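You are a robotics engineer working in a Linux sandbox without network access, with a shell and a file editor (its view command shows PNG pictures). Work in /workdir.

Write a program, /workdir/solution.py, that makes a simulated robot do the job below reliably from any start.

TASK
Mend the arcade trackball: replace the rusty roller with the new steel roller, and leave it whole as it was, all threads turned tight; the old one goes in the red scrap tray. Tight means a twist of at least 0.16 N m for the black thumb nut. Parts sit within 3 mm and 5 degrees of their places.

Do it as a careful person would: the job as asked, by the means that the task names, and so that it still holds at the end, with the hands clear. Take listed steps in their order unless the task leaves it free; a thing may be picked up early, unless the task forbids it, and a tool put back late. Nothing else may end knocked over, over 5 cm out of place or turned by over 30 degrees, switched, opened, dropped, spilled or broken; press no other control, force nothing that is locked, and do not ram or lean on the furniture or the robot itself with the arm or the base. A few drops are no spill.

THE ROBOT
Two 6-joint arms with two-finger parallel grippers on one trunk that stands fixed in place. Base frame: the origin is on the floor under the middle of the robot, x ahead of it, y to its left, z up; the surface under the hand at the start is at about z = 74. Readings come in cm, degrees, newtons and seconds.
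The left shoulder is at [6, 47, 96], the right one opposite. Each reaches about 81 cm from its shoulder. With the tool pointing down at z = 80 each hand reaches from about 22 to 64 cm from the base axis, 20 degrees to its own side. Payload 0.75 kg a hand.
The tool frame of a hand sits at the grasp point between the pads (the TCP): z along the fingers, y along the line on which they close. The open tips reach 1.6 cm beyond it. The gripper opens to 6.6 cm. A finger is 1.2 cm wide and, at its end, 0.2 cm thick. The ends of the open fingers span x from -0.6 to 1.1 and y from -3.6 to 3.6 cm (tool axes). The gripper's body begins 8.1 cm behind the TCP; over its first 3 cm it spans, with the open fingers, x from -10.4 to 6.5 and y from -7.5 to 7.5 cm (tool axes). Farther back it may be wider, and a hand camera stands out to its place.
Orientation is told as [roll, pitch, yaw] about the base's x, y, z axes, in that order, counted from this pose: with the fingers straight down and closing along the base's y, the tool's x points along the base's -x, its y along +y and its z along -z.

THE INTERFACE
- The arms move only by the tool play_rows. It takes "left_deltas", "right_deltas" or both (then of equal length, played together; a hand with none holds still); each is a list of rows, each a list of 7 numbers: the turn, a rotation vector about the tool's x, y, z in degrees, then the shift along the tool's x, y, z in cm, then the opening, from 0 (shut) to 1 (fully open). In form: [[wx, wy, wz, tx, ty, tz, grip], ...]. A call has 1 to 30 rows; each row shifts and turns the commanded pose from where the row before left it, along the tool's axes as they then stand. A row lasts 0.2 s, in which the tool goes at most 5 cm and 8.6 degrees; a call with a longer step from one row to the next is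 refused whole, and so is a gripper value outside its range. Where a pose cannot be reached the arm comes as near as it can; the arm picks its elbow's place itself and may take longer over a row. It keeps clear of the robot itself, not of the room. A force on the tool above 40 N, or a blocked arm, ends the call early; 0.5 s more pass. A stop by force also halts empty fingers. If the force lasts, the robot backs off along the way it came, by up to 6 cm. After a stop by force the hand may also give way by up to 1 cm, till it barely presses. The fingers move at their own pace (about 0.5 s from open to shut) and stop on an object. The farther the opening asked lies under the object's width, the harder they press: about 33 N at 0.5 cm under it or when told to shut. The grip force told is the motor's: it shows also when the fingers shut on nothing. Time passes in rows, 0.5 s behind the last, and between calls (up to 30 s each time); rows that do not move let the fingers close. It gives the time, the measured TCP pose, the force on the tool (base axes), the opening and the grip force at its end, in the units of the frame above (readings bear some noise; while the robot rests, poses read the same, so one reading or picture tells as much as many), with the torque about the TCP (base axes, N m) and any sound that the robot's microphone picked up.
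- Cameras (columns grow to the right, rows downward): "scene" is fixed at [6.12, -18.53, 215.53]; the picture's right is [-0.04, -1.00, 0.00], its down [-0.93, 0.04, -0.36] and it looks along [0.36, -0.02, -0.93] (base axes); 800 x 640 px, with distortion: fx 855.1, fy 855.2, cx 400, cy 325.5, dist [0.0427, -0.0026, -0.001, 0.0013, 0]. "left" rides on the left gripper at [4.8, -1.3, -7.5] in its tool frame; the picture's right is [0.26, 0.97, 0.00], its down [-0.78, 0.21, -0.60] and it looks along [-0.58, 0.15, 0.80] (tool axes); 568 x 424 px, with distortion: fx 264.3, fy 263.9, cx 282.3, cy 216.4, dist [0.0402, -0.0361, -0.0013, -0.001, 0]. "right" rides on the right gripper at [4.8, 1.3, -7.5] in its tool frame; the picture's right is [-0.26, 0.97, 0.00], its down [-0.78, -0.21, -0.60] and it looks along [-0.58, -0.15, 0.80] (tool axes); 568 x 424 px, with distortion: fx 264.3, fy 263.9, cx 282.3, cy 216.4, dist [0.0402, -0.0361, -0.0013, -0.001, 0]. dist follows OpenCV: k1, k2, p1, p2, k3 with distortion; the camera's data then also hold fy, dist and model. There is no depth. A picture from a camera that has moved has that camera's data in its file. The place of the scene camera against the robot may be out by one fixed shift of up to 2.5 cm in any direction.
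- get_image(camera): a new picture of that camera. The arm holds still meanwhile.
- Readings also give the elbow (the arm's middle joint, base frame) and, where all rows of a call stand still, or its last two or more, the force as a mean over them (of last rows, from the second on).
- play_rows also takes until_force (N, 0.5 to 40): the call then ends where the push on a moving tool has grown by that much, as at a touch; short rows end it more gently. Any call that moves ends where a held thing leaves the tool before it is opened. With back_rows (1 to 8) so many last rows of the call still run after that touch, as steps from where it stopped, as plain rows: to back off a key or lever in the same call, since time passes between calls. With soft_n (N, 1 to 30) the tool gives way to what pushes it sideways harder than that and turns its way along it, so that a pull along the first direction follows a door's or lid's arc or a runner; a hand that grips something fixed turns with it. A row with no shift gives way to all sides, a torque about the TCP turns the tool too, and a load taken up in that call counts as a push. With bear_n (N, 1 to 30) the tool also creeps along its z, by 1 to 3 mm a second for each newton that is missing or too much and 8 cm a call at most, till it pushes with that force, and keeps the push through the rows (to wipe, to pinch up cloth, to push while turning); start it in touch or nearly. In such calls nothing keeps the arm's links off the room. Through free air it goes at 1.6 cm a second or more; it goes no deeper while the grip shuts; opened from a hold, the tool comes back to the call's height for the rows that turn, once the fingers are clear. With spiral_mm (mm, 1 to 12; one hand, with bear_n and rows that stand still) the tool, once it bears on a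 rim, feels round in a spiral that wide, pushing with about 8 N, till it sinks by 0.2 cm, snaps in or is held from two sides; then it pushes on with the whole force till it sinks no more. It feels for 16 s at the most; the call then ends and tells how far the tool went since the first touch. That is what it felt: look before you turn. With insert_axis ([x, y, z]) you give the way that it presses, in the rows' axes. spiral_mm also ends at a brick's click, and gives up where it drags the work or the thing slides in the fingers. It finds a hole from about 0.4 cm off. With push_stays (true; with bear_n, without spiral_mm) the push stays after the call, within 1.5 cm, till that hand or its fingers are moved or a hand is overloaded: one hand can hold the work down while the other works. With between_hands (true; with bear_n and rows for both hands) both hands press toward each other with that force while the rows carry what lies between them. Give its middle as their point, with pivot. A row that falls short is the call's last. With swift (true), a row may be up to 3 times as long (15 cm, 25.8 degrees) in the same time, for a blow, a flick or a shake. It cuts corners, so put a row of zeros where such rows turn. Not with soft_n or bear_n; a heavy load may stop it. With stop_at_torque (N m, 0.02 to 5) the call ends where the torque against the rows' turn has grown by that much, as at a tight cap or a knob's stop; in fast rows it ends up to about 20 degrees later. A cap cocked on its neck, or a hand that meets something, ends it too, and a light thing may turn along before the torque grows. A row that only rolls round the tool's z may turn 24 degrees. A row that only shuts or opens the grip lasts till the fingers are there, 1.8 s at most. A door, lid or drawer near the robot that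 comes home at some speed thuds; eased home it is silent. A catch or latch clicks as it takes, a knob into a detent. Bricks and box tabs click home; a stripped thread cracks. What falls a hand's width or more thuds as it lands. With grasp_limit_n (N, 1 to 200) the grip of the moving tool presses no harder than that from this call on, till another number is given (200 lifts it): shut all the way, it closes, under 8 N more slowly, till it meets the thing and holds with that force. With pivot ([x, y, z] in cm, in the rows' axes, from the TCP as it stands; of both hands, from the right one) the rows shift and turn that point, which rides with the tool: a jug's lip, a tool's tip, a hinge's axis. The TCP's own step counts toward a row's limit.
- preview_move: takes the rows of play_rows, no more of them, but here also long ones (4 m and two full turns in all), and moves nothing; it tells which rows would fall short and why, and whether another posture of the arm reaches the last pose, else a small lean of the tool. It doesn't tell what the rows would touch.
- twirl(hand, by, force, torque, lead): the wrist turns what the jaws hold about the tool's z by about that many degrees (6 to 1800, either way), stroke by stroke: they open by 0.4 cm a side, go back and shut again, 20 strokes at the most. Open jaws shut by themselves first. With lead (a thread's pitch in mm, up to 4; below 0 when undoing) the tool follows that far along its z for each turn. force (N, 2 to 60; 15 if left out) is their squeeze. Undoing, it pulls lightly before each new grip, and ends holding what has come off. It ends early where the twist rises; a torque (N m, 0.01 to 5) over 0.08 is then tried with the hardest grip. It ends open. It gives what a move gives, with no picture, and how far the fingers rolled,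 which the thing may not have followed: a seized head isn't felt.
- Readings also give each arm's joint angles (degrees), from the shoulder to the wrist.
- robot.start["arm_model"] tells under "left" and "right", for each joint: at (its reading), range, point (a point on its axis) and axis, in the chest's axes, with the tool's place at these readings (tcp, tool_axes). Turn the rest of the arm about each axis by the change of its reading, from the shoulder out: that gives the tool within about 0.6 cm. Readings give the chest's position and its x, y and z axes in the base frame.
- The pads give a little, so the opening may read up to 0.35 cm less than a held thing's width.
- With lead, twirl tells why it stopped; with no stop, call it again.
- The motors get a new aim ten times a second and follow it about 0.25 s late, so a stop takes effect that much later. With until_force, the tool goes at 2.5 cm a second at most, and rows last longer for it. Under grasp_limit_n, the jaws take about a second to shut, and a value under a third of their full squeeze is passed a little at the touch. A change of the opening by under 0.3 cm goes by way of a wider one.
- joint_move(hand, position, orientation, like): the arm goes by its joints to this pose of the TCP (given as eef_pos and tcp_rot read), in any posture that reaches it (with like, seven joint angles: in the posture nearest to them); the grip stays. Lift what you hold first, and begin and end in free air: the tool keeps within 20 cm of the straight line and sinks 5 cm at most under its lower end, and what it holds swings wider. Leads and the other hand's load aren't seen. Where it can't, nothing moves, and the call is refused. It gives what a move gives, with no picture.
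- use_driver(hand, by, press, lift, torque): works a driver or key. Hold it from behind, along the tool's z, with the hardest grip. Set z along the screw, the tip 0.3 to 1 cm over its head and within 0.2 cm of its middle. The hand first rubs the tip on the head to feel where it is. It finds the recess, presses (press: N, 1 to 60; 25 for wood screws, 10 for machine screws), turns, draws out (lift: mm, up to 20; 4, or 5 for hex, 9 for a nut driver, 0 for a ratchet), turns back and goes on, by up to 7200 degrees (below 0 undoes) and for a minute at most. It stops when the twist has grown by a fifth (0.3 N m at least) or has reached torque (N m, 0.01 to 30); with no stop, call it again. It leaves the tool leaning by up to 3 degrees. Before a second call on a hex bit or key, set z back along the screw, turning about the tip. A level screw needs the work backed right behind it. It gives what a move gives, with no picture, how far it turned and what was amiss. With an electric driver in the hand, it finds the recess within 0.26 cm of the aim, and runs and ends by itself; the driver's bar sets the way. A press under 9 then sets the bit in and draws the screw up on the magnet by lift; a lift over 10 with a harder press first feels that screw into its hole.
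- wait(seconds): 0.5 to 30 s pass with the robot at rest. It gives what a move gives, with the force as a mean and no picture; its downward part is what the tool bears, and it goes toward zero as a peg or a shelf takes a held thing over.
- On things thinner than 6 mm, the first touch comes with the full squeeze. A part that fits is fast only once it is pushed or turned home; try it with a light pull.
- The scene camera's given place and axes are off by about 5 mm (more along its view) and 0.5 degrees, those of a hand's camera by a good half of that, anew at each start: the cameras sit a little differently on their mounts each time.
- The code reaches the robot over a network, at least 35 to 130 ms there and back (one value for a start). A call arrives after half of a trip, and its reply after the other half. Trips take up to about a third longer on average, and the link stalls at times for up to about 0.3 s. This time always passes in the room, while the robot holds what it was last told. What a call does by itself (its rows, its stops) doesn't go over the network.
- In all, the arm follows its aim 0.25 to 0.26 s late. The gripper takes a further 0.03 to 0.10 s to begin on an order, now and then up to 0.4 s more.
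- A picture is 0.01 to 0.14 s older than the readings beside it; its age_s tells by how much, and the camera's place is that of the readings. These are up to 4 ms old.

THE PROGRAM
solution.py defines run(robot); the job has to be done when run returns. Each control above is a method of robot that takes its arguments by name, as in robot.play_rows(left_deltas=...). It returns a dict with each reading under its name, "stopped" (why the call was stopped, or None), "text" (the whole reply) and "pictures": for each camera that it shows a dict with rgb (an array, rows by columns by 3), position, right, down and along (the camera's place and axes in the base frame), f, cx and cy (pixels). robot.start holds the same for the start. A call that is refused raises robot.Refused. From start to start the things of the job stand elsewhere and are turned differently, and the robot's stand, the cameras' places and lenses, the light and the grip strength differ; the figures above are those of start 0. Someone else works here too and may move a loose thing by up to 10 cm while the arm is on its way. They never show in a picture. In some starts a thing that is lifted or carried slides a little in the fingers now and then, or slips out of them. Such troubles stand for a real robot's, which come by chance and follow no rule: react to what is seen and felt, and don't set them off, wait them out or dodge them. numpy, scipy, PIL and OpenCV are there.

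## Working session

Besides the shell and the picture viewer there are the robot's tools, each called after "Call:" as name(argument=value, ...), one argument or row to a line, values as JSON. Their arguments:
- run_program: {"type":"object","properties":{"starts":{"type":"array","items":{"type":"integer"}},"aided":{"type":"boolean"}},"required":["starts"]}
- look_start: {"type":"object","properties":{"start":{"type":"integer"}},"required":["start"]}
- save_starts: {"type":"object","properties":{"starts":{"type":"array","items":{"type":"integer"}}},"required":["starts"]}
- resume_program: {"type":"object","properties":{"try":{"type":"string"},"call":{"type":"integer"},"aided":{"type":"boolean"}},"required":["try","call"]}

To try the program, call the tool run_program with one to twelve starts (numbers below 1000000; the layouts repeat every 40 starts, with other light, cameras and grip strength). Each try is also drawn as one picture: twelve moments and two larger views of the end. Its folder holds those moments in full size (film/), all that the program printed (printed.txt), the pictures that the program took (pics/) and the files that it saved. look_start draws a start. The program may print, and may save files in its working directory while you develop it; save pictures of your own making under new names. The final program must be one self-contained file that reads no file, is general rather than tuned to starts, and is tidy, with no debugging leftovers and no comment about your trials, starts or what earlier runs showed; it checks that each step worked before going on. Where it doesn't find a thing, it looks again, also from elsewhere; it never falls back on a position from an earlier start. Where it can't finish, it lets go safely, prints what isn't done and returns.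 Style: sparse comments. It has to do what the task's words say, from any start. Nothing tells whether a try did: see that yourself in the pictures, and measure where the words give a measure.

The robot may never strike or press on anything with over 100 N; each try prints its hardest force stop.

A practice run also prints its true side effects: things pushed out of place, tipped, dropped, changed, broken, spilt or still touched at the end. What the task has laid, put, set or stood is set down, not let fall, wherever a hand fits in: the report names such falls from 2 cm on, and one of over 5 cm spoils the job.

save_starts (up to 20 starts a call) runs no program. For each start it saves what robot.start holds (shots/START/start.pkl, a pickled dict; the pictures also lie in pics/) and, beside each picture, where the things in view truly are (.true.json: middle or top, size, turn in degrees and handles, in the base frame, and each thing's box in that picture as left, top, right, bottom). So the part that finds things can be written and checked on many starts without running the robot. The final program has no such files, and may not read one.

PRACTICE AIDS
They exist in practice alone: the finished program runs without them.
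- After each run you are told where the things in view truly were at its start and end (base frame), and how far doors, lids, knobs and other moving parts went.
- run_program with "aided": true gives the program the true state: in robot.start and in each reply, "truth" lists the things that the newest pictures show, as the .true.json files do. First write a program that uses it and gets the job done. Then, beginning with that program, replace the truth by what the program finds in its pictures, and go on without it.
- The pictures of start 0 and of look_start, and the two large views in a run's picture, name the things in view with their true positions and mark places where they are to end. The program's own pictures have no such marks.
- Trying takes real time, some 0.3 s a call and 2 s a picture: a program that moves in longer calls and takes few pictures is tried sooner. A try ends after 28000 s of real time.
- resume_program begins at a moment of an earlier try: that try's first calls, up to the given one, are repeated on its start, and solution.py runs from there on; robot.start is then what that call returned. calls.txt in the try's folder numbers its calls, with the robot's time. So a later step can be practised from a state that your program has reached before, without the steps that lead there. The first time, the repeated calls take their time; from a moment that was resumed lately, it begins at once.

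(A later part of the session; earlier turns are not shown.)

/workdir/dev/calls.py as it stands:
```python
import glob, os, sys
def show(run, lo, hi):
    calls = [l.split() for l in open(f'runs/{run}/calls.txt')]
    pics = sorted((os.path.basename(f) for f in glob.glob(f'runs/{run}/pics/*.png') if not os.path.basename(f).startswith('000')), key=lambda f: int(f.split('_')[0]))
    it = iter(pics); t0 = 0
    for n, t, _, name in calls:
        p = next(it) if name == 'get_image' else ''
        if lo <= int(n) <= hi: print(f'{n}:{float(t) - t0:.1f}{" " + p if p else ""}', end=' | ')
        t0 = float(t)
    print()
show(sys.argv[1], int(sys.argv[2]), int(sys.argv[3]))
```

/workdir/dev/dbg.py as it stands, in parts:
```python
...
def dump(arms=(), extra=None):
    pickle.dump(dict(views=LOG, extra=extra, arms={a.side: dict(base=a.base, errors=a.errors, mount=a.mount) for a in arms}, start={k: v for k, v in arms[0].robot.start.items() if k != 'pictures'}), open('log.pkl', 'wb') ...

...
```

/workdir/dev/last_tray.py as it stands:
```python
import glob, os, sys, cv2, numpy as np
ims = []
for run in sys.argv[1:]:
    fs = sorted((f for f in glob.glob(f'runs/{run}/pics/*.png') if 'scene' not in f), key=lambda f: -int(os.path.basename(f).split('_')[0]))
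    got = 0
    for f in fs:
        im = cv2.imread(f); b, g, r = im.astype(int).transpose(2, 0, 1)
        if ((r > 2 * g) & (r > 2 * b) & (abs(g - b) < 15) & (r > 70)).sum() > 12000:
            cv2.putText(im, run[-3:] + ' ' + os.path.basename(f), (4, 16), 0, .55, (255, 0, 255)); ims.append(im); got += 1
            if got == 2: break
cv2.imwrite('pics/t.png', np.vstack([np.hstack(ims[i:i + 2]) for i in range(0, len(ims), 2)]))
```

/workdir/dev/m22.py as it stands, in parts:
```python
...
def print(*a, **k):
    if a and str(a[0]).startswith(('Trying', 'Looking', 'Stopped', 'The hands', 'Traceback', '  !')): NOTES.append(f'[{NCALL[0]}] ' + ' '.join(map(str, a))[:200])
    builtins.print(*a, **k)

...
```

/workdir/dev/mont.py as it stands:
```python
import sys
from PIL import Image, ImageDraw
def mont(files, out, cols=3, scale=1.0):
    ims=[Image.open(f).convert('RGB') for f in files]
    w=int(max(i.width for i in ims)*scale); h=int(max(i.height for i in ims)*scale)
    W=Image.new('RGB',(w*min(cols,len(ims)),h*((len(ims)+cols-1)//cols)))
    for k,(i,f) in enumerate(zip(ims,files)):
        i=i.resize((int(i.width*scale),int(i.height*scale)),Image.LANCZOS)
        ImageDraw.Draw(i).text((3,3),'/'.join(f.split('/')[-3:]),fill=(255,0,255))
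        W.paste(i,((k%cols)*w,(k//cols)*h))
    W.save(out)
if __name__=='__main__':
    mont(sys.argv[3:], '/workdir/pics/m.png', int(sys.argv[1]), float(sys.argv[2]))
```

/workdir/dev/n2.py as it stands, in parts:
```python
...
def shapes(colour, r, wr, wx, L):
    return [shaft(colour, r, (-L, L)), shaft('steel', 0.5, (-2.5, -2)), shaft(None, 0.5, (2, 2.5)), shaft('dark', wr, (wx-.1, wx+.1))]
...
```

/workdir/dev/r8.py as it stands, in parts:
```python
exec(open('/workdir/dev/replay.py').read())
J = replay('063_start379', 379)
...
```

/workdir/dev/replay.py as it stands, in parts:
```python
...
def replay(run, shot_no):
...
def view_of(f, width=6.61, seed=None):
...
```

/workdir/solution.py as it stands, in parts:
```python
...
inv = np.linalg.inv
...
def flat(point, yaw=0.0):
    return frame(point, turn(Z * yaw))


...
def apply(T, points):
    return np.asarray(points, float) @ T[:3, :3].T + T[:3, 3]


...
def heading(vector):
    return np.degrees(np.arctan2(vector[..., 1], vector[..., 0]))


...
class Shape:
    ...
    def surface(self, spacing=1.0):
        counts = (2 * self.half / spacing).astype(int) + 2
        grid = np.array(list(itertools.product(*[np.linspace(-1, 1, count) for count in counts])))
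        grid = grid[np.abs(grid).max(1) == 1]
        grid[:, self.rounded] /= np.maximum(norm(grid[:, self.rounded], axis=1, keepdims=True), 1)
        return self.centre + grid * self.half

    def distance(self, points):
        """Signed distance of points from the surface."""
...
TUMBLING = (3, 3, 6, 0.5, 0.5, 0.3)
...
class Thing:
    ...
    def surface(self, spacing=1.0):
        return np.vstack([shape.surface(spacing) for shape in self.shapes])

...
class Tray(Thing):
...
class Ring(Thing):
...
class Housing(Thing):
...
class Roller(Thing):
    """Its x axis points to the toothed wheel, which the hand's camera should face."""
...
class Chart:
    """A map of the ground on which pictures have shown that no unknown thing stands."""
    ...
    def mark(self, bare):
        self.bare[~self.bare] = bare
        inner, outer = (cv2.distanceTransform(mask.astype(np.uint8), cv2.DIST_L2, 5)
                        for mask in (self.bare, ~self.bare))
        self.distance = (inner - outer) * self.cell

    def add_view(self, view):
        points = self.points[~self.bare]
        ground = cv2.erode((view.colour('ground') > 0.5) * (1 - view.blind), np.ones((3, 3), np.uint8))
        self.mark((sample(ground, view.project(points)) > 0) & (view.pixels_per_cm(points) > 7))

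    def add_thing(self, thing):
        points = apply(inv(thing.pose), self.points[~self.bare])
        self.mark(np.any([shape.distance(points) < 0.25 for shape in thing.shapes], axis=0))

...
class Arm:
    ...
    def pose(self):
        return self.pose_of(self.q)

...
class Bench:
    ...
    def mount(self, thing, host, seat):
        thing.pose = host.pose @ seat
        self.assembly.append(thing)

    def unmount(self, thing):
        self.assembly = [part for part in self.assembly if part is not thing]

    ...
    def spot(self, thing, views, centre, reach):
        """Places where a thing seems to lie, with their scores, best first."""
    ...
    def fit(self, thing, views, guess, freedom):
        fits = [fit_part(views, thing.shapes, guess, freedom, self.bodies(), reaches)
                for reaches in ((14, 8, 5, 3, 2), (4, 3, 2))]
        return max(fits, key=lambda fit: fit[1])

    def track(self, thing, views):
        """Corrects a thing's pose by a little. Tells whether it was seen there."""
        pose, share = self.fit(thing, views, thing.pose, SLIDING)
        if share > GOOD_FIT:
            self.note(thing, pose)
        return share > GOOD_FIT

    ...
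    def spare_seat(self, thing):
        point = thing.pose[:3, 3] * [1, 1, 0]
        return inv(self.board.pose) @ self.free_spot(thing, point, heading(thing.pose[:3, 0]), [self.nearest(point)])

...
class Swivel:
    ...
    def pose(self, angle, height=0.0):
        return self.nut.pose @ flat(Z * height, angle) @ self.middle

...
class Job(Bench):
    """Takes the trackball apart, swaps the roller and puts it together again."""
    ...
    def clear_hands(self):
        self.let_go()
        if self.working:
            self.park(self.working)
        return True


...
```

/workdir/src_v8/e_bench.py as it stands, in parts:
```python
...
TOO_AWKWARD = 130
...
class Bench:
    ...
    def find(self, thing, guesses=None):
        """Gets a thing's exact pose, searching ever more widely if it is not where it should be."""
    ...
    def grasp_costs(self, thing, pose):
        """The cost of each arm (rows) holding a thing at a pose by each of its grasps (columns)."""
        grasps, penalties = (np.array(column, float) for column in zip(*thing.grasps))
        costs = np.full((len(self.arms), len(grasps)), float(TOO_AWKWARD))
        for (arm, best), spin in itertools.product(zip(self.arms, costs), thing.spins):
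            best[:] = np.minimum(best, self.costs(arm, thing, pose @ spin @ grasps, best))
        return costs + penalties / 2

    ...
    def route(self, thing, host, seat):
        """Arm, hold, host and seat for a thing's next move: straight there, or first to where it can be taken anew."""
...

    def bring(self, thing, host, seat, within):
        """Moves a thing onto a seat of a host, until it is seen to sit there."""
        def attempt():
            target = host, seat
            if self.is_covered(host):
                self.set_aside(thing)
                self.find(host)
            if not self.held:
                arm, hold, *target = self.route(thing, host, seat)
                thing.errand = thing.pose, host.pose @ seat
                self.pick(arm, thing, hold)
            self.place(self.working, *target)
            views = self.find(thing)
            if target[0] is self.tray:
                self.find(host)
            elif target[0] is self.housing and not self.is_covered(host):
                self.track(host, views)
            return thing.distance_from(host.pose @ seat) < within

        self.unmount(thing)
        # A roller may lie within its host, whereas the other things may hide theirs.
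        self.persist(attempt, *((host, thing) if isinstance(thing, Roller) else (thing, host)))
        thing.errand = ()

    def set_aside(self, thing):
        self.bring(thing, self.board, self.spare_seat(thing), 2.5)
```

```bash
cd /workdir && python3 - <<'EOF'
p='src/e_bench.py'; s=open(p).read()
s=s.replace('''    def bring(self, thing, host, seat, within):
''','''    def hems_in(self, part, thing):
        """Whether a part lies so close beside a thing that the fingers would meet it."""
        points = apply(inv(part.pose) @ thing.pose, thing.surface())
        if (thing.pose - part.pose)[2, 3] > 0.5 or part.shapes[0].distance(points).min() > 3:
            return False
        cramped, pose, part.pose = self.grasp_costs(thing, thing.pose).min(), part.pose, None
        free, part.pose = self.grasp_costs(thing, thing.pose).min(), pose
        return free < min(free + 60, TOO_AWKWARD) <= cramped

    def clear_way(self, thing):
        for part in (self.cover, self.nut, self.new, self.ball):
            if part not in self.assembly and not part.errand and self.hems_in(part, thing):
                print(f'The {part.name} is in the way of the {thing.name}.')
                self.set_aside(part)
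                self.find(thing)

    def bring(self, thing, host, seat, within):
''')
s=s.replace('''                arm, hold, *target = self.route(thing, host, seat)
                thing.errand = thing.pose, host.pose @ seat
''','''                thing.errand = thing.pose, host.pose @ seat
                self.clear_way(thing)
                arm, hold, *target = self.route(thing, host, seat)
''')
open(p,'w').write(s)
EOF
cat dev/st363.py; grep -n "class Chart" -A45 src/c_vision.py; nproc; for r in runs/069_*; do stat -c '%n %w %y' $r/solution.py $r/printed.txt | cut -c1-120; done; ls runs | tail -62 | head -24; ls -t *.py | head
```

```text
import base64, zlib
STATE = pickle.loads(zlib.decompress(base64.b64decode(b'eJztnQuYU9W1xxMKYlWuL7CtKEjViooUn6WIk1RoQ6W++GpFi3IRRoZbXsJQRUXRfmJFalGjfmrtbbXa6rWCr2rVcqZavb7rC639fNZH5RbFt0X0484kk0wyk5zsx1p7rb3P+ukHmWSfvVf+v5VzzmTOhMW9L9ln61SBRfmhy3pPmTdrfr7jVp95M6a3tBZu9j5hyvzm/LLtZi+YNXfh8MlT58xrHj5rwczWGVPmzZuyML9si8nzmqfOmT2/dd6Cqa35i/PL+hRG5pf1nT2tOOTi/PjUOfkx6RPy5+Yn5IeOT4/vPb73knzLF5f1mda6cG5zx0a9ThyZP++nxce/sCw9On/YYYcdsrGdwh/jU635E84bs7jPqB0/27hxXeaI3MymfZcOjt45YsOEu8+5ctUl3znpL0uO+U7b0CN26rg/s3h0cdyITx76/McDlqxaP+naj3+y6kvZ4cuP+M9tllzZtO7bJ3/4l22XNC3/rGP2dZlr/vqLs/e9dUJbKpZ3M/n2MpZt0jxv3px58/Mtm7Zs3vHEWvqVntY27V8MOG/M8pdOumXB/R8+Gx018EubvXj5yuhnlx3+3MLvPBFt2KvPpVduv1V2072vOuD8Me9F6/+0aZ+Dpj8ZvX3SinHD7nw0c/zeL/TZ4tNbMg/fvedPLj7ynWjfXb9573u5D6L/GnvXNf0O79v28tLTT+8z9pnMiBkLHxq4R1v0+SZNW5w76YHolH6X9rvulknRWXuftvuOvVZEp7Y99fwdV6/MLHnjziee//SeYtl9Zs1ZMLu1RtVFGe11L37qjCk3vzfviWiX1W9d+tLqt6JhLy2fPnHWP6Kjjl+34P4f9c/O+Pv3Fz629p3MbcNuWHTB2Q9H0am/n7X/afdFX80+dutRF3yUOf2OV4ftd/uEaMWLF42csOVr0ff+vvasY25bk3l35S2fbPjKIKV4FyzrPbP5xELrtfRp2bJl+/oxzzzuopd+fe4Tmf1Gnrz/5MNfz4x4Zd3GUbe/Gj3zzKjMHxZtjO7+wft33HnfltnVdw0cMuaQddGLA3rd99eTH8+8cu2fT7v3mw9HS1/ZduDbAx6P0pddn99iw1PRnImpgx4enG775cePfPTb1++M1q5+o3/za6syozaZcPae01ZGuZWDJl454dTMvW+v/NvnD98cvX3e+t/MuOT26P6xq1ePvi2KOspvGRIX8JBDZj0zbfITmffGnbzVNi++FV1/5PQPN0z/R3Tz8k1Pv+7obbP9xo3+3fh172S2fvHHQ65a+1DmxvOeXPDoF/6SeeSfK9u2+M0H0Yo1Mx/+8sLW6Kh7/jjrqW1ei/J/O//3v755TabtnpOWNI/dUS3gBR2tMK15ZvHVXQp7Wa8prfnj8kNz2cNmPtrOY7nsvnOveW6zg07KlbbPZY/Y5ueThn50Xy7zyzuP/Nc5g+7MZSeOaR8y9zftW03J3dT/1Feb23cdU2ZPb+6YqmO2tuZXOrftvNFcuPfY0oxHLu66t7xO6Ubh3mx59ROzFTPUmTfbee/kxXFj26ucO2fG7NZSldkvl9bIFbfLtW27b4Hm2g9XV9jg4T2LU+Wy2RXt6d3781x21OGFG8WHv1EIblwuO6JXMd3s6EWF5IsPjx7UkfXgXHbHQuQTctmD8qe+2r5N58NbdNra8dGS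th065p7U/iR7TzllxvzSc+yRbi56t6LKzL/ef/2CpSe9lMu8POzaU0+Z+dXqJ9Fz66qHG2wdvbThjOUbL9ulfdyD4497dOp7uejuD8/97I87X9N96z17bfHdu47PRdkTDn3qves/Kz68qP9r9zx97JJc9NM9Lh+xqt/bucy6jcPHvfXbQe3PcZP5M2dMay48y/OKNC/7QuvUucVePvDzQpK57KBSyDuPLMTYvOyLrXPmzJw85ZTmckKlPHKZQxdF48585KJc5tQD/vGvHcbsVSzjiGJN5dVzmc56is9x4eN9J895aqfyvbmoXOWCigNqy6hCZd99sEPS7rns8OH9O3RWvMomDCgor7jn6MM6e+C7qwo3mltG8359tXy7+yurreuVdVBFd/d4uLq2Bg8Pe6HQ6rm2g0cUd1XZA3/ULvfItcWHRz1/eTtX5Nr2u6vjBXNa+6ul8oWXPbfYE227l146o+8tvAI7Hy6+CnNte5QC2ueQQuntT++wui+qTOWLKlqz1SO7H//LgbnMa6/vetObe6/XelE12Drz2ssHTjt2hxtzmTWbb7nb3V9fm8tc9/mQ9pZbo7J1VH5RnT37sp8d/vKBFe3acnTFq6nlmGIaCzqy+bg9jaGdjTukczfU8sPur59ozPV7jDhqnym5TOdrorhi+d7yuM6lq18/NQrqOGbNnTO/+FKNO8De+oPx73Sc0D1/9TkH3Pf4iMyPvj9i6LCz1zY1PbDjO323HpRNT/tgbPv90V7rjy6Me3PHp/Mr91jZNGDYTy4elL49s9PypiGbnb121T5ff2v19d9cueru0R8UThD/vPmI+WfdtG2UiqV4gI2rb8VJ3y7MFx2w3bLPfrVZdMjvnut35uS3Vn0tM327D3ddn2k9/EtnbPjVZpnhmcMK4/rv/cb8Y4c+sGrcKRP/4+q+meyMeRctunDyW03TPhn07oDdHmgacNDHhXE7Ht181bRLR2Rs6zvo3027Pdc+39P9vzzuzOULo2v/uvaL202PVo3aaeXiER8Oyf6zZUDH/Zn/3T9TGLdh1+2e3HniyasuvOLVKW1L92nbauDmfzp4RtS0zYS5Yw/cv7Vp9L3FE+zvD37i9at6D7Gu7z/G3VqYb82Fv9pu4CbpzNLTRz74zDmvND29aPAH//NkWyb9dOtHO2ySjoaNva0wbtzicUes/vSFphtvmLTX4HFLMy03n/n+7ee8suqeJZtfPXDDC6t2b/13YdxFt23+yVYf7GzttzSu+5ZXdOyIvvLVbPf5qr9uaqu3bmH7y/tkaz9uX1/xDKVBfYv3qVvfY4U96KZo9Z1YoH/d+or1f61ufcXt37Tuv76T+u/7tesuHF27zn93fv1uVD2uRKZb/V3rFvP70Lq+S3Mz8kMPfzTapW+/A3bab1209Jn9dn4o+nlmxgHjB0/9+85t65c+f3Kfvusy/3z6/iMPnfRo1Hvi5bsfeuFd0XMPDt7quDn7tp3/whX37PLQXZnPdjvjFx+NXByNfDf7uweean+9vTP4e/kVV6K9fi/YOXXVVdt/Wvf1e/8d9/zfAdv3ztZ7/a4+6qxj+p7Yq06+1fU1d7ylMa+553fCh07s1f5/e6XbLOt1wt6Vb0ecXuvtiIOzZ/SJXy+xpD2DOi9BBeouMYE6M6Eh1C1iCHVsQizU7WEOdXJCDNTNYQV1eEIdqBvDGuoAhRpQNwUI1CEK3aHuCCCoYxSqoG4HQKijFMpQtwIw1HEKBajbAB7qRIUQu6oD6lSTDrV/NKiDTTTU8lGhDjexUItHhzrgJELt3AnUIScNat/OoA46YVDrdgd10gmDWrczqINOGNS6nUEddNKg9u0K6pyTBrVvV1DnnDiohTuCOubEQS3cEdQxJw9q426gTjl5UBt3BHXMiYNauBuoU/YIqKyolbsBKKwEAJUVtXE3wGSVBMDColbuBJiokgBYWNTKXQCTVCKAi4taeiWp8h9V96U67+s4q+z8WqtsmKCSAGBctTR0TV/yWXCZStfZonLLwqlf561U5//gdHZgqrLrpLHskbiqkb6CATKuRi92H4h/EjA5JQHQwPC1EwMTUxIATSzd9XrvPHPpsY7ngMSUANwFRtgMOjSoEz2mQHCXGG47gCHnVyAgZJYu/ZlOld51Re0Ep0CFFDrQkZEJh0KOgyBAZ4ap3IjON957vuuZquqhVI8bdaYTlIDOzL4RzLEpULFyiIiSAHxqdq1hg11xiqVDRJQA4FMz7wtb7CorDZDjIATwqZn3hS1WdZWHSF9BgBCbaVtYY1JT+UHFygHySQQIuRn3BTSlS2BiRqS6LsBKKe2vAPJJBBjBmfYBBVU/dy/eaDBeUAAlOGD1mHTVq1o4QD4JACU4SPG4VJarVrh9OokAJTo47y5JyXEQDpzs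wJ07oFy39BUAONmBS3eBWt32kScBmPB6bAFo2x0p2V+BYR1e1xbpnnd6Rblw6St7rNKr3iBd416fUKwdy0RYaMeXrrNd+dpQf1Gr340X39HOr/5wA5OsiI+japjQCK384uPW1MiORs+wYpjQALX8lKyoyeOM2jOlUuUVkFLg5iJCLQ9qZV4AKAVuKiJU86B25gOAVuCmokauF7XGmYyQoJbGH9CwASfjDbU1/oCGDTgZEamqv+oPExoA6SSAvlKE2hp/QMMGnIwW2V/ZAikjgL6S4yAQkE4C6CtFqK2xBzRsyMmokE/+AAFUSQCNpfZ79NJXjQB1AjkZEdJXMIA6gZyMCOkrGECdQE5GhHyyGgiwTkBno0H2VyDAOgGdjQbpKxBgnYDORoMcB0GgcMIa2V+BgOHEa+RzICFAceI1sr+CAMWJ7lawRVgi51cQkDgB2AgP2V9BgOJEbxPpqwBBcaK1BXwVdsh5OwQoTnQ2QKjCDjm/AgDaie54pDqskOOgPShKNMbjlGGFnF8BAO1EewOUMqyQ8ysAoJ3ojkapwg7pKwCgnWgNTqUZvs0gx0EAwJ1oDcarwwrpK2twlCiORa7FFNlf2QPuRGcsci2myPmVPeBOdMYi12KK9JU94E60BuPWYowcB21BUqI6GLcWY6SvbEFSojwasxRj5LzdGngneqPxCrFA+soaeCfgMxIg5+22ICnxHNlfWYKlxG/kOGgLghP4KZ0jfWULghP4KZ0jfWULghP4Kd2j9CSo3XGGSAl3ZH9lB4aSABpLjoOW4DnxGukrSzCcIMzpHOkrO9CUeI70lRUoSgJoLDkO2oHiBGNSx0hf2YHiBGNS10hfWYGnxHOkr6zAU+I3chy0AscJyqxukb6yAtOJ10hfWYHjBGVWx0hf2YCjJIDGkv2VDahODDYELcMK+b1UG1CdGGwIWoYVsr+yAdWJ8mj0gkxQK6VGoq7ccYZSSW0zOBXpY/S5tTXuSiZITrQGu6hIH4PjYM07E4ODXzDWmrhHeTzQ31/VvDM5VD51BB/FybUG1yiPAdJXWlRlAmuiYmatwbWrI0b/OFjrvuSAqMIUlsVp91XPexIFpouutHXHO6xNEe3zqx53JAo8EVVp6453WJsqur+XWuOuBIHnoSpuN8tgkqr6q/6wHsnSuaUE0URYmB4Hk9lYWBa6p+1oHUQs3r8is0sHloUAMewrMrWUIGqoTtvVQuhoXSeTzKZKSV/pYHg9QxJBNhEURtczJBRkFRVpO1sJDbmuTxl8GeW03S2FhlyHrIoDGaW43S2FhVzfrooDGeW4Ha6FhJxfKYLsoTptl4vhIH2lCLKH4JDzdiXwRYSF7K/UQNYQHNJXSiBbCA/pKxWQJYSI9JUCyA56pO14PQxMrm+nE0wDtoMAMbuuj04xCZgCAkX354M17wwcrOzrp+18RXg091e17w0ajNTDx/T3B7vdHTBIwcel7X5JaMx/b6L7A6ECn3njtAnWBMbm/KrqgVDBCD0B6F4nE/dYkCBk3hCDRZm+AIz3V6H3FUrajdBclbbY2ijWEhc0gW1nwIaNhF/VVhFXOoVvVzgPupio7njKYmOxOA6G3FgISePAtVLpq1ogBJ0UjD9PptZjoQGeNiJ+VVsiLmpC8bg4T9kM/yruIq5y98Ld4DzkrkR1xnIp2oTYup3KdojzlI1gWrTa+VVs3U5luwM8ahz8rLpETOFOZbuDIGQzeFat+/1g/UcCAz7qJGL+PgOdeVSQck4apudXdOLxQQtbKFE3bDrrTiAJOwjsrmegM+4MhMyFMnVyptPtEuVsGo9NDHY/H3QsmI76ecSPSzpmfeXCqFcgGgqSmtGR2WMLnSCuaJxD9LhDKIIuyUN0zk173CF0gC/JQ+RzIG1xoik4qK2xh1oQU5R/jiPUxI0l/5DjoBVOHPmI9JUNThQFCbU51lDL8RhqdZyhduM31PbYQi3Gd6j9MYVaSyAk8nO2Y4CMVSiQSvC/IF6C2kGoUHslhjr+QKHWSgx1/J1wqcOGzjxTCT8EUmuohGdVytBJZAS1hBrwrzAWEo3MoHZQEw9KjIPGJDOoJdTCgxJjIRHJDGoHNfGgxDhoTPKC2kFN+FcYB5FJXlBLqA37AuMgc8kJagl1YV5eHLRGeUDtIAbm5dWH2ikHqB2ECLVTDlA7CBBqpSyglhAg1EpZQC0hRKidcoDaQYhQO+UAtYMAoVbKAmoJAUKtlAXUEgKEWikLqCWECLVTDlA7CBFqpxygdhAg1Eo5QO0gRKidMoBaQZBQS2UAtYIwobZKDrWAQKHWSg11/n6R6vZ3zMiEg+shNJTjotZKDaaEAFHeX1F7JQZZQ4KhNksLdfq+IedXSuBKCBg5DsbiQkFIpOT8SgVkCwEix0EFcBUEjfRV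DA7yDw3ZXzUG10CYyPlVY5AVBI30VV1cxB8c6qlR66UCMfyAUY0tuR9/jBp/0qGWSwd18p6imBu1XddoxiN0R/qqJrihJwj5d3grcRJ50Cift5sbghTuCMzEkwHgcbDrw1MxlbsANfFk0SBLPStYvl3hJvKgUfw5DrVpt6CnHj6qPx+kVu0S7MyThPRVF04CDxvl60U1pCAadwJ25okA4fzK985CzzwJyHl7d9AjTwRy3t4d7MQTgfIPWM0UASt3AXLgSQF5f2W+JRXIeScF/PMrzzoLPfFkIeftRdyk3RAudZiCe37lIch5JwX490V9BzvxhCF9VcJJ3I3gUYUFsr/qAXbkKrAowgHUrl1CnXUHLIpwAbVsl1BnnQ6gr7Cvb/cS1MSTgfRVLVAjV4qbugBbpK9qgJq4WtzUBdgifVUD1MTV4qYuwBb5feca4EaulDd1AbZIX/UEN3ElONTgBGrXLqHOugdgT6zyuiXkklXHJQfUvBVhUYQFyilSy3YIauCKsCjCBjm/6g5u3orwqMIC6avu4OatCI8qLJDjYHdQ41aFRxUWSF91BzVuVXhUYYH0VTdQ01aGSRnmSF91AzVtZZiUgQ61bXdQJ12ESRnmyPeD3cCNWxUmZRgj74t2AzVtdbjUYYz0VTWoYavDpQ5jpK+qQQ1bHS51GAPbV8oDuYIZtQ5sCkFG2QqudnSocy7BphBTQL8fVB7IFtSsNWBTiClAfVX+tyawxSODG7Y6bArBppGNzhsO1GNCnXIZPpUYAnLeXn5Y+goIPpUYAnIc9L2dyuBmrQGfSnBRtoIsHhnqmMvwqcQQyPev1EdyBS1mXfhUgoyWFWz9aBAGXA2fSpDRtILdAEiQxdsdPpUYAvpzHO0NuIEQsBl8KjEE+v12zS14gRGwGYxKMQP2uj7tDXiBE7EJjErBRdcMqn8sCPPtBqNSzAC//kpzOC/QYtaFTyWGYFzX521b8bHJpxJkqI27gTrlMnwqMUR+H6cS3Kw14FOJIeDvM+CKRwYzaS34VIKMhhZk95jQZlwBn0oMAf+9CeWxHEGLWRc+lRiC0Fe46lHBy1kTPpXgouEFVTwy1DGX4VMJMupiUMVjQx1zCTaFYKMsBtM6PtQxl2BTCDbUwh1BHXMJNoWYIp/PUAVq1hqwKcQU6atKUKPWgU8lhgC+3x5A7+FmrQGfSgyRvqoAN2odGJVihvzcuQLcqHVgVIoZcn5VAWrSWjgpBXMR6asKEHPWRPoqJBBz1iQpfUVt3A2IOWvCqBQzpK8qwc1aAz6VIENt3A3UKZfhUwky1MbdQJ1yGT6VIENt3AnUIXfh/Xm7KtTKnUAdchfe95Wct1eAmLMm0lchgZizJtJXIYGYsyZJ6atkNBZizpowKgUXauVuoE65DJ9KkKE27gbqlN3C4OlSC3cEdcxuYfB0qYU7gjrmMt6ft6uWkAyoYy4jfRUU1DGX4VMJLtTCHUEdcxk+leBCLdwR1DGX4VMJKtS+XUGdcxk+laBC7dsV1DmX4FMJJtS23UGddBk+lWBCrdsZ1EGX4VOJGWr1U+t2BnLa6vCpxAyl+qltuwM7bmX4VGKG9FUV2HErw6cSM1I9btQalBgcJK4Gn0rMUOqr5DQWfuCK8KnEDDkOVoKdtjqMSjFC+qoK7LiV4VOJGdJXVWDHrUy3SpTr5/Jc1aY3MOQnqFlrwKcSQ6StqsCOWxU+lRgifVUFdtzK8KnEDKUoqW27Az1vVfhUYob8fLAK5LTV4VOJGeUo5X3RDhwkrgafSsyQ86sqsONWhk8lZkhfVYKdtjqMSjFC+qoK7LiV4VOJGXLeXgVy2urwqcQM2V9VoZ8NEt73lcr3g9S23dHtKaNGH4vnfdUVnbzP0EFHDlVfUhFMXzUYllCQ449JnGxlEBSjo9ZLBnb+9RMnWxkEteMgtV06HCioEznZyiDI7qoB2ALqRk61MAxyftUA5PzrJ061MAzy/WAj8B3UTpxoXSDkONgIbAP1IidaF4iUvC/aABcWakVOtC4Qcn7VEGQD9RKnWRYI1dio3VKCrKBe4jTLApGS8/bG4GuolTjJqlCk5H3RxjjwUCNyklXBkL5SwIGHnpFTLAqHUl9Re6XGhYgemVMsCof0lQouTHTPnGBNQFIK719RW6XHjYvq0AnWBERhf0UtlQFuXFSnTrAmII37itopCxzZqIzd/ZJwVEZW54lQG+WBKyEVubtfEo7KyGqHRy2UC+6clIJ3viIglYlJW8XhzkkpeecrQpKSvlLEnZMYHd6Qij8OUstkhEsrhehdLwhKfGDULlnhzEln9o7XAyYuL2qTvHDnpBi+4/WAkb5Sxp2UAIg9b6c2yQyXXnzfX8V+7ge1SGa49eJ0NXhi32eovI/aKgPwbdSO3msaPRFq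qQxw4qEUt8vFCKF2ygKXeTtcixJqpSxwmbfDtSihVsoDh3m7WwoHld93TktfFUG30ZW3u6VwUOwraawC2Da64na2EjLSV0o4cZGWvkoaTlykA+qrRlAL5YKruB2tQw61TzY4itvNMvRQ62SDo7jdLEMOtU1GuMnbySoMoLbJBzdxO1mFAdQ2GeEkbheLcIBaJidcxO1gDRZQu+SEi7gdrMECapescBA3/hI8oFbJC/y40VdgArVJZqDHjb0ANqpPgFokM1CdpAPoK1WoRXIDO27k+dlA7ZEdyHHjTo+PHAcNQbUifZVcWGhhi/SVMRy0eA+1RI5gxo04NyuoHbIEMW68qXlBrZAliHHjTc0LaoU8wYsbbWZmUBtkClrcWBOzg9ogRxDTxpuaGdQOOYKYNt7UzKB2yA/UtDEnZwW1RX6gpo05OSuoLbIDN23U2RlBbZEdyHHjTo+P/HzQDFQp0leJBVVKAH1VQj6nSBNaHd4gfaULqQ72yHHQGA5a2KL8BKgtMoSDFq6ofm6t9FUN8LV4j/SVCXQ6fEH6yggyHcFAbZArSGnjTMsQan9swUkbZVaOUOvjC0raGJOyhNoeYzDSRpiTJ9TyOIOQNvyUTKF2xxvwtKEnZAu1OeZApw08H1+oxXEHOG3Y6fhCrY0/sHGDzsYYams+ABk34FwkyL+XCgi8Fu+RvoLAmQ5vkJ87w+BKB3fk+itgYLV4i1wvCg6EFekroQcAVrzvqxJyHATE3kYwfdUQald+YR02iDMfoDblGbZhw0jzAGpR3mEXNpQ29lBr8hCbsOHEMYdako9YhA1ojjfUjvzEOGxQd4yhFuQrpmnD2uMLtR9/MUsb2h9XqO34jEna8AZ5Qu3Gb/TTxnDIEWoznqOdNopEhlCL8R7NtJE0soNaSwBopY0mkhvUVkJAI2xEk06Qzxd1inLapj65IH3lGMW0zY3yQK4XdY1a2OZGeSB95Rq1sM2Nega1jnBQChvdJxeobYSDUtjoPrlAbSMclMJG98kFahvhoBQ2uk8uUNsICJWw8YUygVpGQKiEjS+UCdQyAkIlbHyhTKCWERAqYeMLZQK1jJBQCNuBUR5QuwgJhbAdGOUBtYuQUAjbgVEeULsICYWwHRjlAbWLoGgctgulPKB24RtxoTXOGl0nMnpXXQuNUcmtcdA6Dg1A71v930AS6qKcW+OUNbXowm5/SCPMF1TDa5wykK66CyDPrw2hNA9QDrDhIAhXlAuoQ2vME1SjtB1gi/SVX4BFDTNRzArIC6hCLcwTwNIGmohsAVWohfkCVNow89AtoAq1L1+AShtmHroFVKH25Q1AaYNMQ7iAKtS6vAEmbZBZ4haQvvINalNKsCmT2pY/wMQNMkvM/NJXvgETN8gsMfNLX3kHSNwQk8TNz6WvpLGUAUkbYpK4+aWv/INalQJ8LpigluURLrWYzi995SEOtZjOL33lIQ61mM7P5mBN7conANK2nyJ+fukrH7FPG8BY7Pyu+krhkmtBGXwdtvO7Or+SvgIFSgsWsr/yE3QdtvNLX3kJug7b+eW83U9s0wZxFjO/9JWf2KYN4ixmfjkOegqyDkukr3wFWYcl0le+4kKaOc4KlL6CBleHJXz6nlqTd9ilDWSt7vzSV95CbSwONudX1JI8BFOHLWx+PkgtyUOQzVkhfeUxyOpskOOgxyDqsIVN01M78hFqZzGwKY7akZdYxA1nrvb8chz0GDwdtkhf+QyeDlukr7wGTYctcn7lNeZxA6qrOb/0lc9QW6sLl9KoBfkKtbd6cDm/ovbjK0g6rJG+8hskHdYw6StqPf6CosMe6SvPQdFhD48zP2o5HmOaOHJrSV95jkXocP5qTM7iOEgtx2dMdeCaZ3FdH7Uar7E2gwKL/RW1Gq8x1hFGX8VBrcZrDCP3vq8aL0Btxm9MrXh+flXqKzkOIlEKUNuK9JWggKkYHKSvgkHXSuB9Ra0jGDStYJ9fUX+eDLWOYNDU4Xtfyf7KEZpWAu8rahvhoGlF+kpQQtNK2H1FLSMgNK1IXwlKaFqpswFQO+jWY7BCo/UFGFQj7xwSSF/J94PYaFrB7iuYeWJWqPqrdg0CAJpWwu8r6SwQNK0g9xXMNDELSF85QtMKbl+hI33lCj0t0leCIlpa6vZVCkaHTjFGSF+5Qs9KvfEpGB86xRghfeUKPSvx413WYob0lSv0rOhfCFj1O3vF3VrVjfIfTk7SpK9coWeFxW9iWSB95Qo9KwnoK2ohgaBnJQF9JY0Fgp4V6StBDT0r0leCGnpWpK8ENfSsUPRVqrMPUtW/v5jqapJU+X3Z4hflW11N0jVXxV911hMA0DPsuq9U6td5otJXrtCy7H5/Bfxcpa9coSW5eK1M+b90uvoLvY6pnrX8V6rqrXmcZyt9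hY5uK6RMr10obVXaOF3+M10xY9XU6W6j01UPp2ve7Lor3f3hqlaWvsJFt69iXFS7T1d9rbMMPtJX6IDo0J6JGOkrdFypZIX0FTquVPoDtZEwsMi/6y/LmTRX67xRftej8xyu9J1pt29ZK24rfeNKaiMccLrAZ6iNhAG1RX5QGwkDaov8oDYSBtQW+UFtJAyoLTKEWkkQUEvkB7WRMKC2yA9qI2FAbZEf1EbCgNoiP6iNhAG1RX5QGwkDaov8oDYSBtQWGUKtJAioJfKD2kgYUFvkB7WRMKC2yA9qI2FAbZEf1EbCgNoiP6iNhAG1RX5QGwkEao3soBYSCNQa2UEtJBCoNXKD2kcoUHtkBrWOYKAWyQxqHcFALZIX1DbCgdokK6hlBAS1Sk5QuwgJapecoHYREtQuGUGtIiioZfKB2kRYUNvkA7WJsKC2yQZqEZfc1Hkj35o/YVmf+VObZzfnWzZt2Xx86px8S79z8xPyQ8enx/ce33tJvmXAeWMWz9l0vwHzHvhjdPBZZ262ZdvbUbTbidEbNz6buey4m47fOPZbbX84+md7TH52XfTAmVuvf2HAnZkVCxfd/t8/vDo6duW3zrysdzo7cuqwK+Ysvrxp2NEvfXT+w89GN9zwi2989Obb0Zg1V7+/z9M/zMaX+26mo84Fw/8fVcP2NQ==')))
def restore(robot):
    robot.start.setdefault('arm_model', STATE['model'])
    J = Job(robot)
    for a in J.arms:
        for k, v in STATE['arms'][a.side].items(): setattr(a, k, v)
    for t, p in zip([J.board] + J.things, STATE['poses']): t.pose = p
    J.assembly.append(J.sound); J.empty_seat = Housing.roller_seats[0]; J.scene_camera = STATE['scene']
    J.chart = Chart(J.ground); J.chart.mark(STATE['bare'].ravel()); J.working = J.right
    return J
194:class Chart:
195-    """A map of the ground on which pictures have shown that no unknown thing stands."""
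196-    cell, extent = 0.15, 45
197-
198-    def __init__(self, ground):
199-        ticks = np.arange(-self.extent, self.extent, self.cell)
200-        self.points = np.stack(np.broadcast_arrays(ticks, ticks[:, None], 0), -1)
201-        self.points[..., 2] = ground(self.points) + 1
202-        self.bare = np.zeros(self.points.shape[:2], bool)
203-        self.mark(False)
204-
205-    def mark(self, bare):
206-        self.bare[~self.bare] = bare
207-        inner, outer = (cv2.distanceTransform(mask.astype(np.uint8), cv2.DIST_L2, 5)
208-                        for mask in (self.bare, ~self.bare))
209-        self.distance = (inner - outer) * self.cell
210-
211-    def add_view(self, view):
212-        points = self.points[~self.bare]
213-        ground = cv2.erode((view.colour('ground') > 0.5) * (1 - view.blind), np.ones((3, 3), np.uint8))
214-        self.mark((sample(ground, view.project(points)) > 0) & (view.pixels_per_cm(points) > 7))
215-
216-    def add_thing(self, thing):
217-        points = apply(inv(thing.pose), self.points[~self.bare])
218-        self.mark(np.any([shape.distance(points) < 0.25 for shape in thing.shapes], axis=0))
219-
220-    def room(self, points):
221-        return sample(self.distance, (points[..., :2] + self.extent) / self.cell)
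222-
223-
2
runs/069_start426/solution.py 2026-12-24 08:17:30.336550097 +0000 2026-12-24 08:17:30.343380111 +0000
runs/069_start426/printed.txt 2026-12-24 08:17:30.860550116 +0000 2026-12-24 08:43:55.898723418 +0000
runs/069_start429/solution.py 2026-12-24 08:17:46.504550688 +0000 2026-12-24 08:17:46.509134967 +0000
runs/069_start429/printed.txt 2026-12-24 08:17:46.948672591 +0000 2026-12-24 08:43:39.458722817 +0000
runs/069_start430/solution.py 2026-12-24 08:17:51.224550860 +0000 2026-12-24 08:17:51.230810886 +0000
runs/069_start430/printed.txt 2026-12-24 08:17:51.676550877 +0000 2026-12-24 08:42:35.114720466 +0000
runs/069_start431/solution.py 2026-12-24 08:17:53.172550932 +0000 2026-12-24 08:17:53.178943580 +0000
runs/069_start431/printed.txt 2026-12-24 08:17:53.618100033 +0000 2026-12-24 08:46:40.046729418 +0000
runs/069_start432/solution.py 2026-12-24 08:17:29.568550069 +0000 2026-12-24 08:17:29.575951516 +0000
runs/069_start432/printed.txt 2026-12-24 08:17:30.100550088 +0000 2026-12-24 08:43:10.774721769 +0000
runs/069_start434/solution.py 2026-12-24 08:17:30.264550094 +0000 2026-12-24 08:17:30.268012475 +0000
runs/069_start434/printed.txt 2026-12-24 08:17:30.788550113 +0000 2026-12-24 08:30:34.958694144 +0000
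runs/069_start436/solution.py 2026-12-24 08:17:51.500550870 +0000 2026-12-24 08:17:51.504005589 +0000
runs/069_start436/printed.txt 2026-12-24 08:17:51.919600675 +0000 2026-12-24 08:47:06.338730379 +0000
runs/069_start437/solution.py 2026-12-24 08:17:29.588550070 +0000 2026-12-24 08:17:29.591008206 +0000
runs/069_start437/printed.txt 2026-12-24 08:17:30.168418431 +0000 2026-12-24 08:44:43.378725153 +0000
057_start350
057_start352
057_start357
058_start361
058_start363
058_start365
058_start368
058_start372
058_start375
058_start378
058_start394
060_start363
061_start363
062_start357
063_start363
063_start366
063_start371
063_start373
063_start374
063_start376
063_start377
063_start379
065_start379
065_start381
solution.py
final_v4.py
final_v3.py
final_v2.py
final_v1.py
```

```bash
cd /workdir && cat > dev/r434.py <<'EOF'
import json
exec(open('/workdir/dev/replay.py').read())
t0 = time.time()
J = replay('069_start434', 434)
print('survey', time.time() - t0, J.new.pose[:3, 3], flush=True)
for f in FILES[40:]:
    if 'scene' in f: continue
    if int(os.path.basename(f).split('_')[0]) in (647, 650, 653, 677, 680, 683, 686, 689, 692, 696, 699, 702):
        J.chart.add_view(view_of(f))
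for t in (J.nut, J.cover, J.ball): J.unmount(t)
J.nut.pose = flat((5.9, -11, 0.7)); J.ball.pose = J.ring.pose @ Ring.seat
J.new.pose = flat((6.9, -25.2, 0), -174) @ Roller.resting
J.cover.pose = flat((-17.45, 0, 1.9))
V = [view_of(n) for n in (696, 699, 702)]
J.mount(J.sound, J.housing, Housing.roller_seats[1]); J.empty_seat = Housing.roller_seats[0]
print('cover', J.track(J.cover, V), J.cover.pose[:3, 3], 'housing', J.track(J.housing, V), J.housing.pose[:3, 3])
sc, p = J.spot(J.old, V, np.array([-9, 3, 0.]), 12)[0]
J.old.pose, share = J.fit(J.old, V, p, TUMBLING)
print('old', J.old.pose[:3, 3], heading(J.old.pose[:3, 0]), share)
for t in J.things: J.chart.add_thing(t)
t0 = time.time(); print('cost', J.grasp_costs(J.old, J.old.pose).min(), time.time() - t0)
print([(p.name, J.hems_in(p, J.old)) for p in (J.cover, J.nut, J.new, J.ball)])
state = dict(model=J.robot.start['arm_model'], arms={a.side: dict(base=a.base, errors=a.errors, mount=a.mount) for a in J.arms},
             poses=[t.pose for t in [J.board] + J.things], scene=J.scene_camera, bare=J.chart.bare)
pickle.dump(state, open('/workdir/dev/st434.pkl', 'wb'))
p = J.cover.pose; J.cover.pose = None; print('free', J.grasp_costs(J.old, J.old.pose).min()); J.cover.pose = p
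seat = J.spare_seat(J.cover); print('spot', (J.board.pose @ seat)[:3, 3], J.route(J.cover, J.board, seat)[0].side)
J.cover.pose = J.board.pose @ seat
print('after', J.grasp_costs(J.old, J.old.pose).min())
r = J.route(J.old, J.tray, flat(Z * Tray.deck, -90) @ Roller.resting); print(r[0].side, r[2].name)
EOF
timeout 300 python3 dev/r434.py; python3 dev/calls.py 069_start434 605 647; ls runs/060_start363; tail -25 runs/061_start363/solution.py | cut -c1-160; stat -c '%w %y' runs/06[012]_*/printed.txt
```

```text
survey 15.874125480651855 [  7.16 -21.77   0.84]
cover True [-17.44  -0.04   1.9 ] housing True [ 0.05 -0.04 -0.  ]
old [-9.26  3.46 -0.01] -84.10889776268613 0.7035175879396985
cost 130.0 2.6824324131011963
[('cover', np.True_), ('thumb nut', False), ('new roller', False), ('ball', False)]
free 1.1941958423889754
spot [-17.   -9.    1.9] right
after 1.1941958423889754
left scrap tray
605:1.2 | 606:1.1 | 607:1.0 | 608:0.0 663_right.png | 609:1.2 | 610:1.8 | 611:1.2 | 612:1.1 | 613:1.4 | 614:1.5 | 615:3.6 | 616:1.2 | 617:1.8 | 618:4.9 | 619:3.8 | 620:1.0 | 621:0.0 677_left.png | 622:3.2 | 623:1.0 | 624:0.0 680_left.png | 625:3.4 | 626:1.0 | 627:0.0 683_left.png | 628:4.7 | 629:1.0 | 630:0.0 686_left.png | 631:3.2 | 632:1.0 | 633:0.0 689_left.png | 634:3.4 | 635:1.0 | 636:0.0 692_left.png | 637:5.6 | 638:5.4 | 639:0.9 | 640:0.1 696_right.png | 641:3.2 | 642:0.9 | 643:0.1 699_right.png | 644:3.6 | 645:1.0 | 646:0.0 702_right.png | 647:8.1 | 
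calls.txt
film
film.png
log.pkl
pics
printed.txt
solution.py
def run(robot):
    print('stopped:', robot.start.get('stopped'))
    print('\n'.join(l for l in robot.start['text'].split('\n') if not l.startswith(('left_', 'chest'))))
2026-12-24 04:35:09.007861326 +0000 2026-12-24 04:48:12.429024801 +0000
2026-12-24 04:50:18.167051276 +0000 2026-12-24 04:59:37.130396859 +0000
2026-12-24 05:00:13.383466399 +0000 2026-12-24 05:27:24.798730889 +0000
```

```bash
cd /workdir && cat src/[a-z]_*.py > final_v5.py && python3 -m py_compile final_v5.py && awk 'length>120' final_v5.py | wc -l && python3 - <<'EOF'
import base64, zlib
blob = base64.b64encode(zlib.compress(open('dev/st434.pkl','rb').read()))
open('solution.py','w').write(open('final_v5.py').read() + f'''

import base64, zlib, pickle
STATE = pickle.loads(zlib.decompress(base64.b64decode({blob!r})))
def run(robot):
    robot.start.setdefault('arm_model', STATE['model'])
    J = Job(robot)
    for a in J.arms:
        for k, v in STATE['arms'][a.side].items(): setattr(a, k, v)
    for t, p in zip([J.board] + J.things, STATE['poses']): t.pose = p
    J.assembly.append(J.sound); J.empty_seat = Housing.roller_seats[0]; J.scene_camera = STATE['scene']
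    J.chart = Chart(J.ground); J.chart.mark(STATE['bare'].ravel())
    J.bring(J.old, J.tray, flat(Z * Tray.deck, -90) @ Roller.resting, 3)
    print('in tray', J.old.pose[:3, 3], J.cover.pose[:3, 3])
    J.clear_hands()
''')
EOF
```

```text
0
```

Call:
resume_program(
  try="069_start434",
  call=647,
)

```text
start 434: the program ran to its end; ended at 1188 s after 106 calls; force stops 0; side effects: none; picture: runs/071_start434/film.png
truly, at the start (base frame, cm): new steel roller middle [52.8, -25.8, 75.7], turned -175.0 degrees; large yellow ball middle [46.0, -4.0, 79.6], turned -90.0 degrees; cream trackball cover middle [46.8, -4.0, 80.7], turned -90.0 degrees; black thumb nut middle [51.6, -4.0, 82.0], turned -90.0 degrees; red scrap tray top [47.5, 27.0, 75.2], turned -90.0 degrees; arcade trackball housing middle [46.9, -4.0, 78.3], turned -90.0 degrees; blue work board middle [53.5, -4.0, 75.4], turned -90.0 degrees; red scrap tray middle [47.5, 27.0, 76.0], turned -90.0 degrees
truly, at the end (base frame, cm): new steel roller middle [52.6, -29.2, 75.7], turned -174.0 degrees; steel roller middle [47.9, -1.6, 77.1], turned 0.0 degrees; large yellow ball middle [55.0, -22.5, 77.9], turned -109.0 degrees; cream trackball cover middle [30.0, -13.0, 76.1], turned -90.0 degrees; black thumb nut middle [51.9, -15.0, 75.5], turned -178.0 degrees; rusty roller middle [47.6, 26.6, 76.1], turned -90.0 degrees; red scrap tray top [47.5, 27.0, 75.2], turned -90.0 degrees; red scrap tray middle [47.5, 27.0, 76.0], turned -90.0 degrees; red trackball ball middle [50.8, 50.7, 76.4], turned -26.0 degrees; small white dish middle [50.8, 50.7, 75.0], turned -26.0 degrees
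The cover is in the way of the rusty roller.
in tray [ 1.72569212 30.99193372  1.19290058] [-16.95804094  -8.97755055   1.88134246]
```

```bash
cd /workdir && cp final_v5.py solution.py && python3 dev/last_tray.py 069_start437 && python3 dev/mont.py 3 0.8 $(ls runs/069_start432/pics/*.png | sort -t/ -k4 -n | tail -3) && cp pics/m.png pics/n.png && python3 dev/last_open.py 069_start429 069_start437
```

```text
(no output)
```

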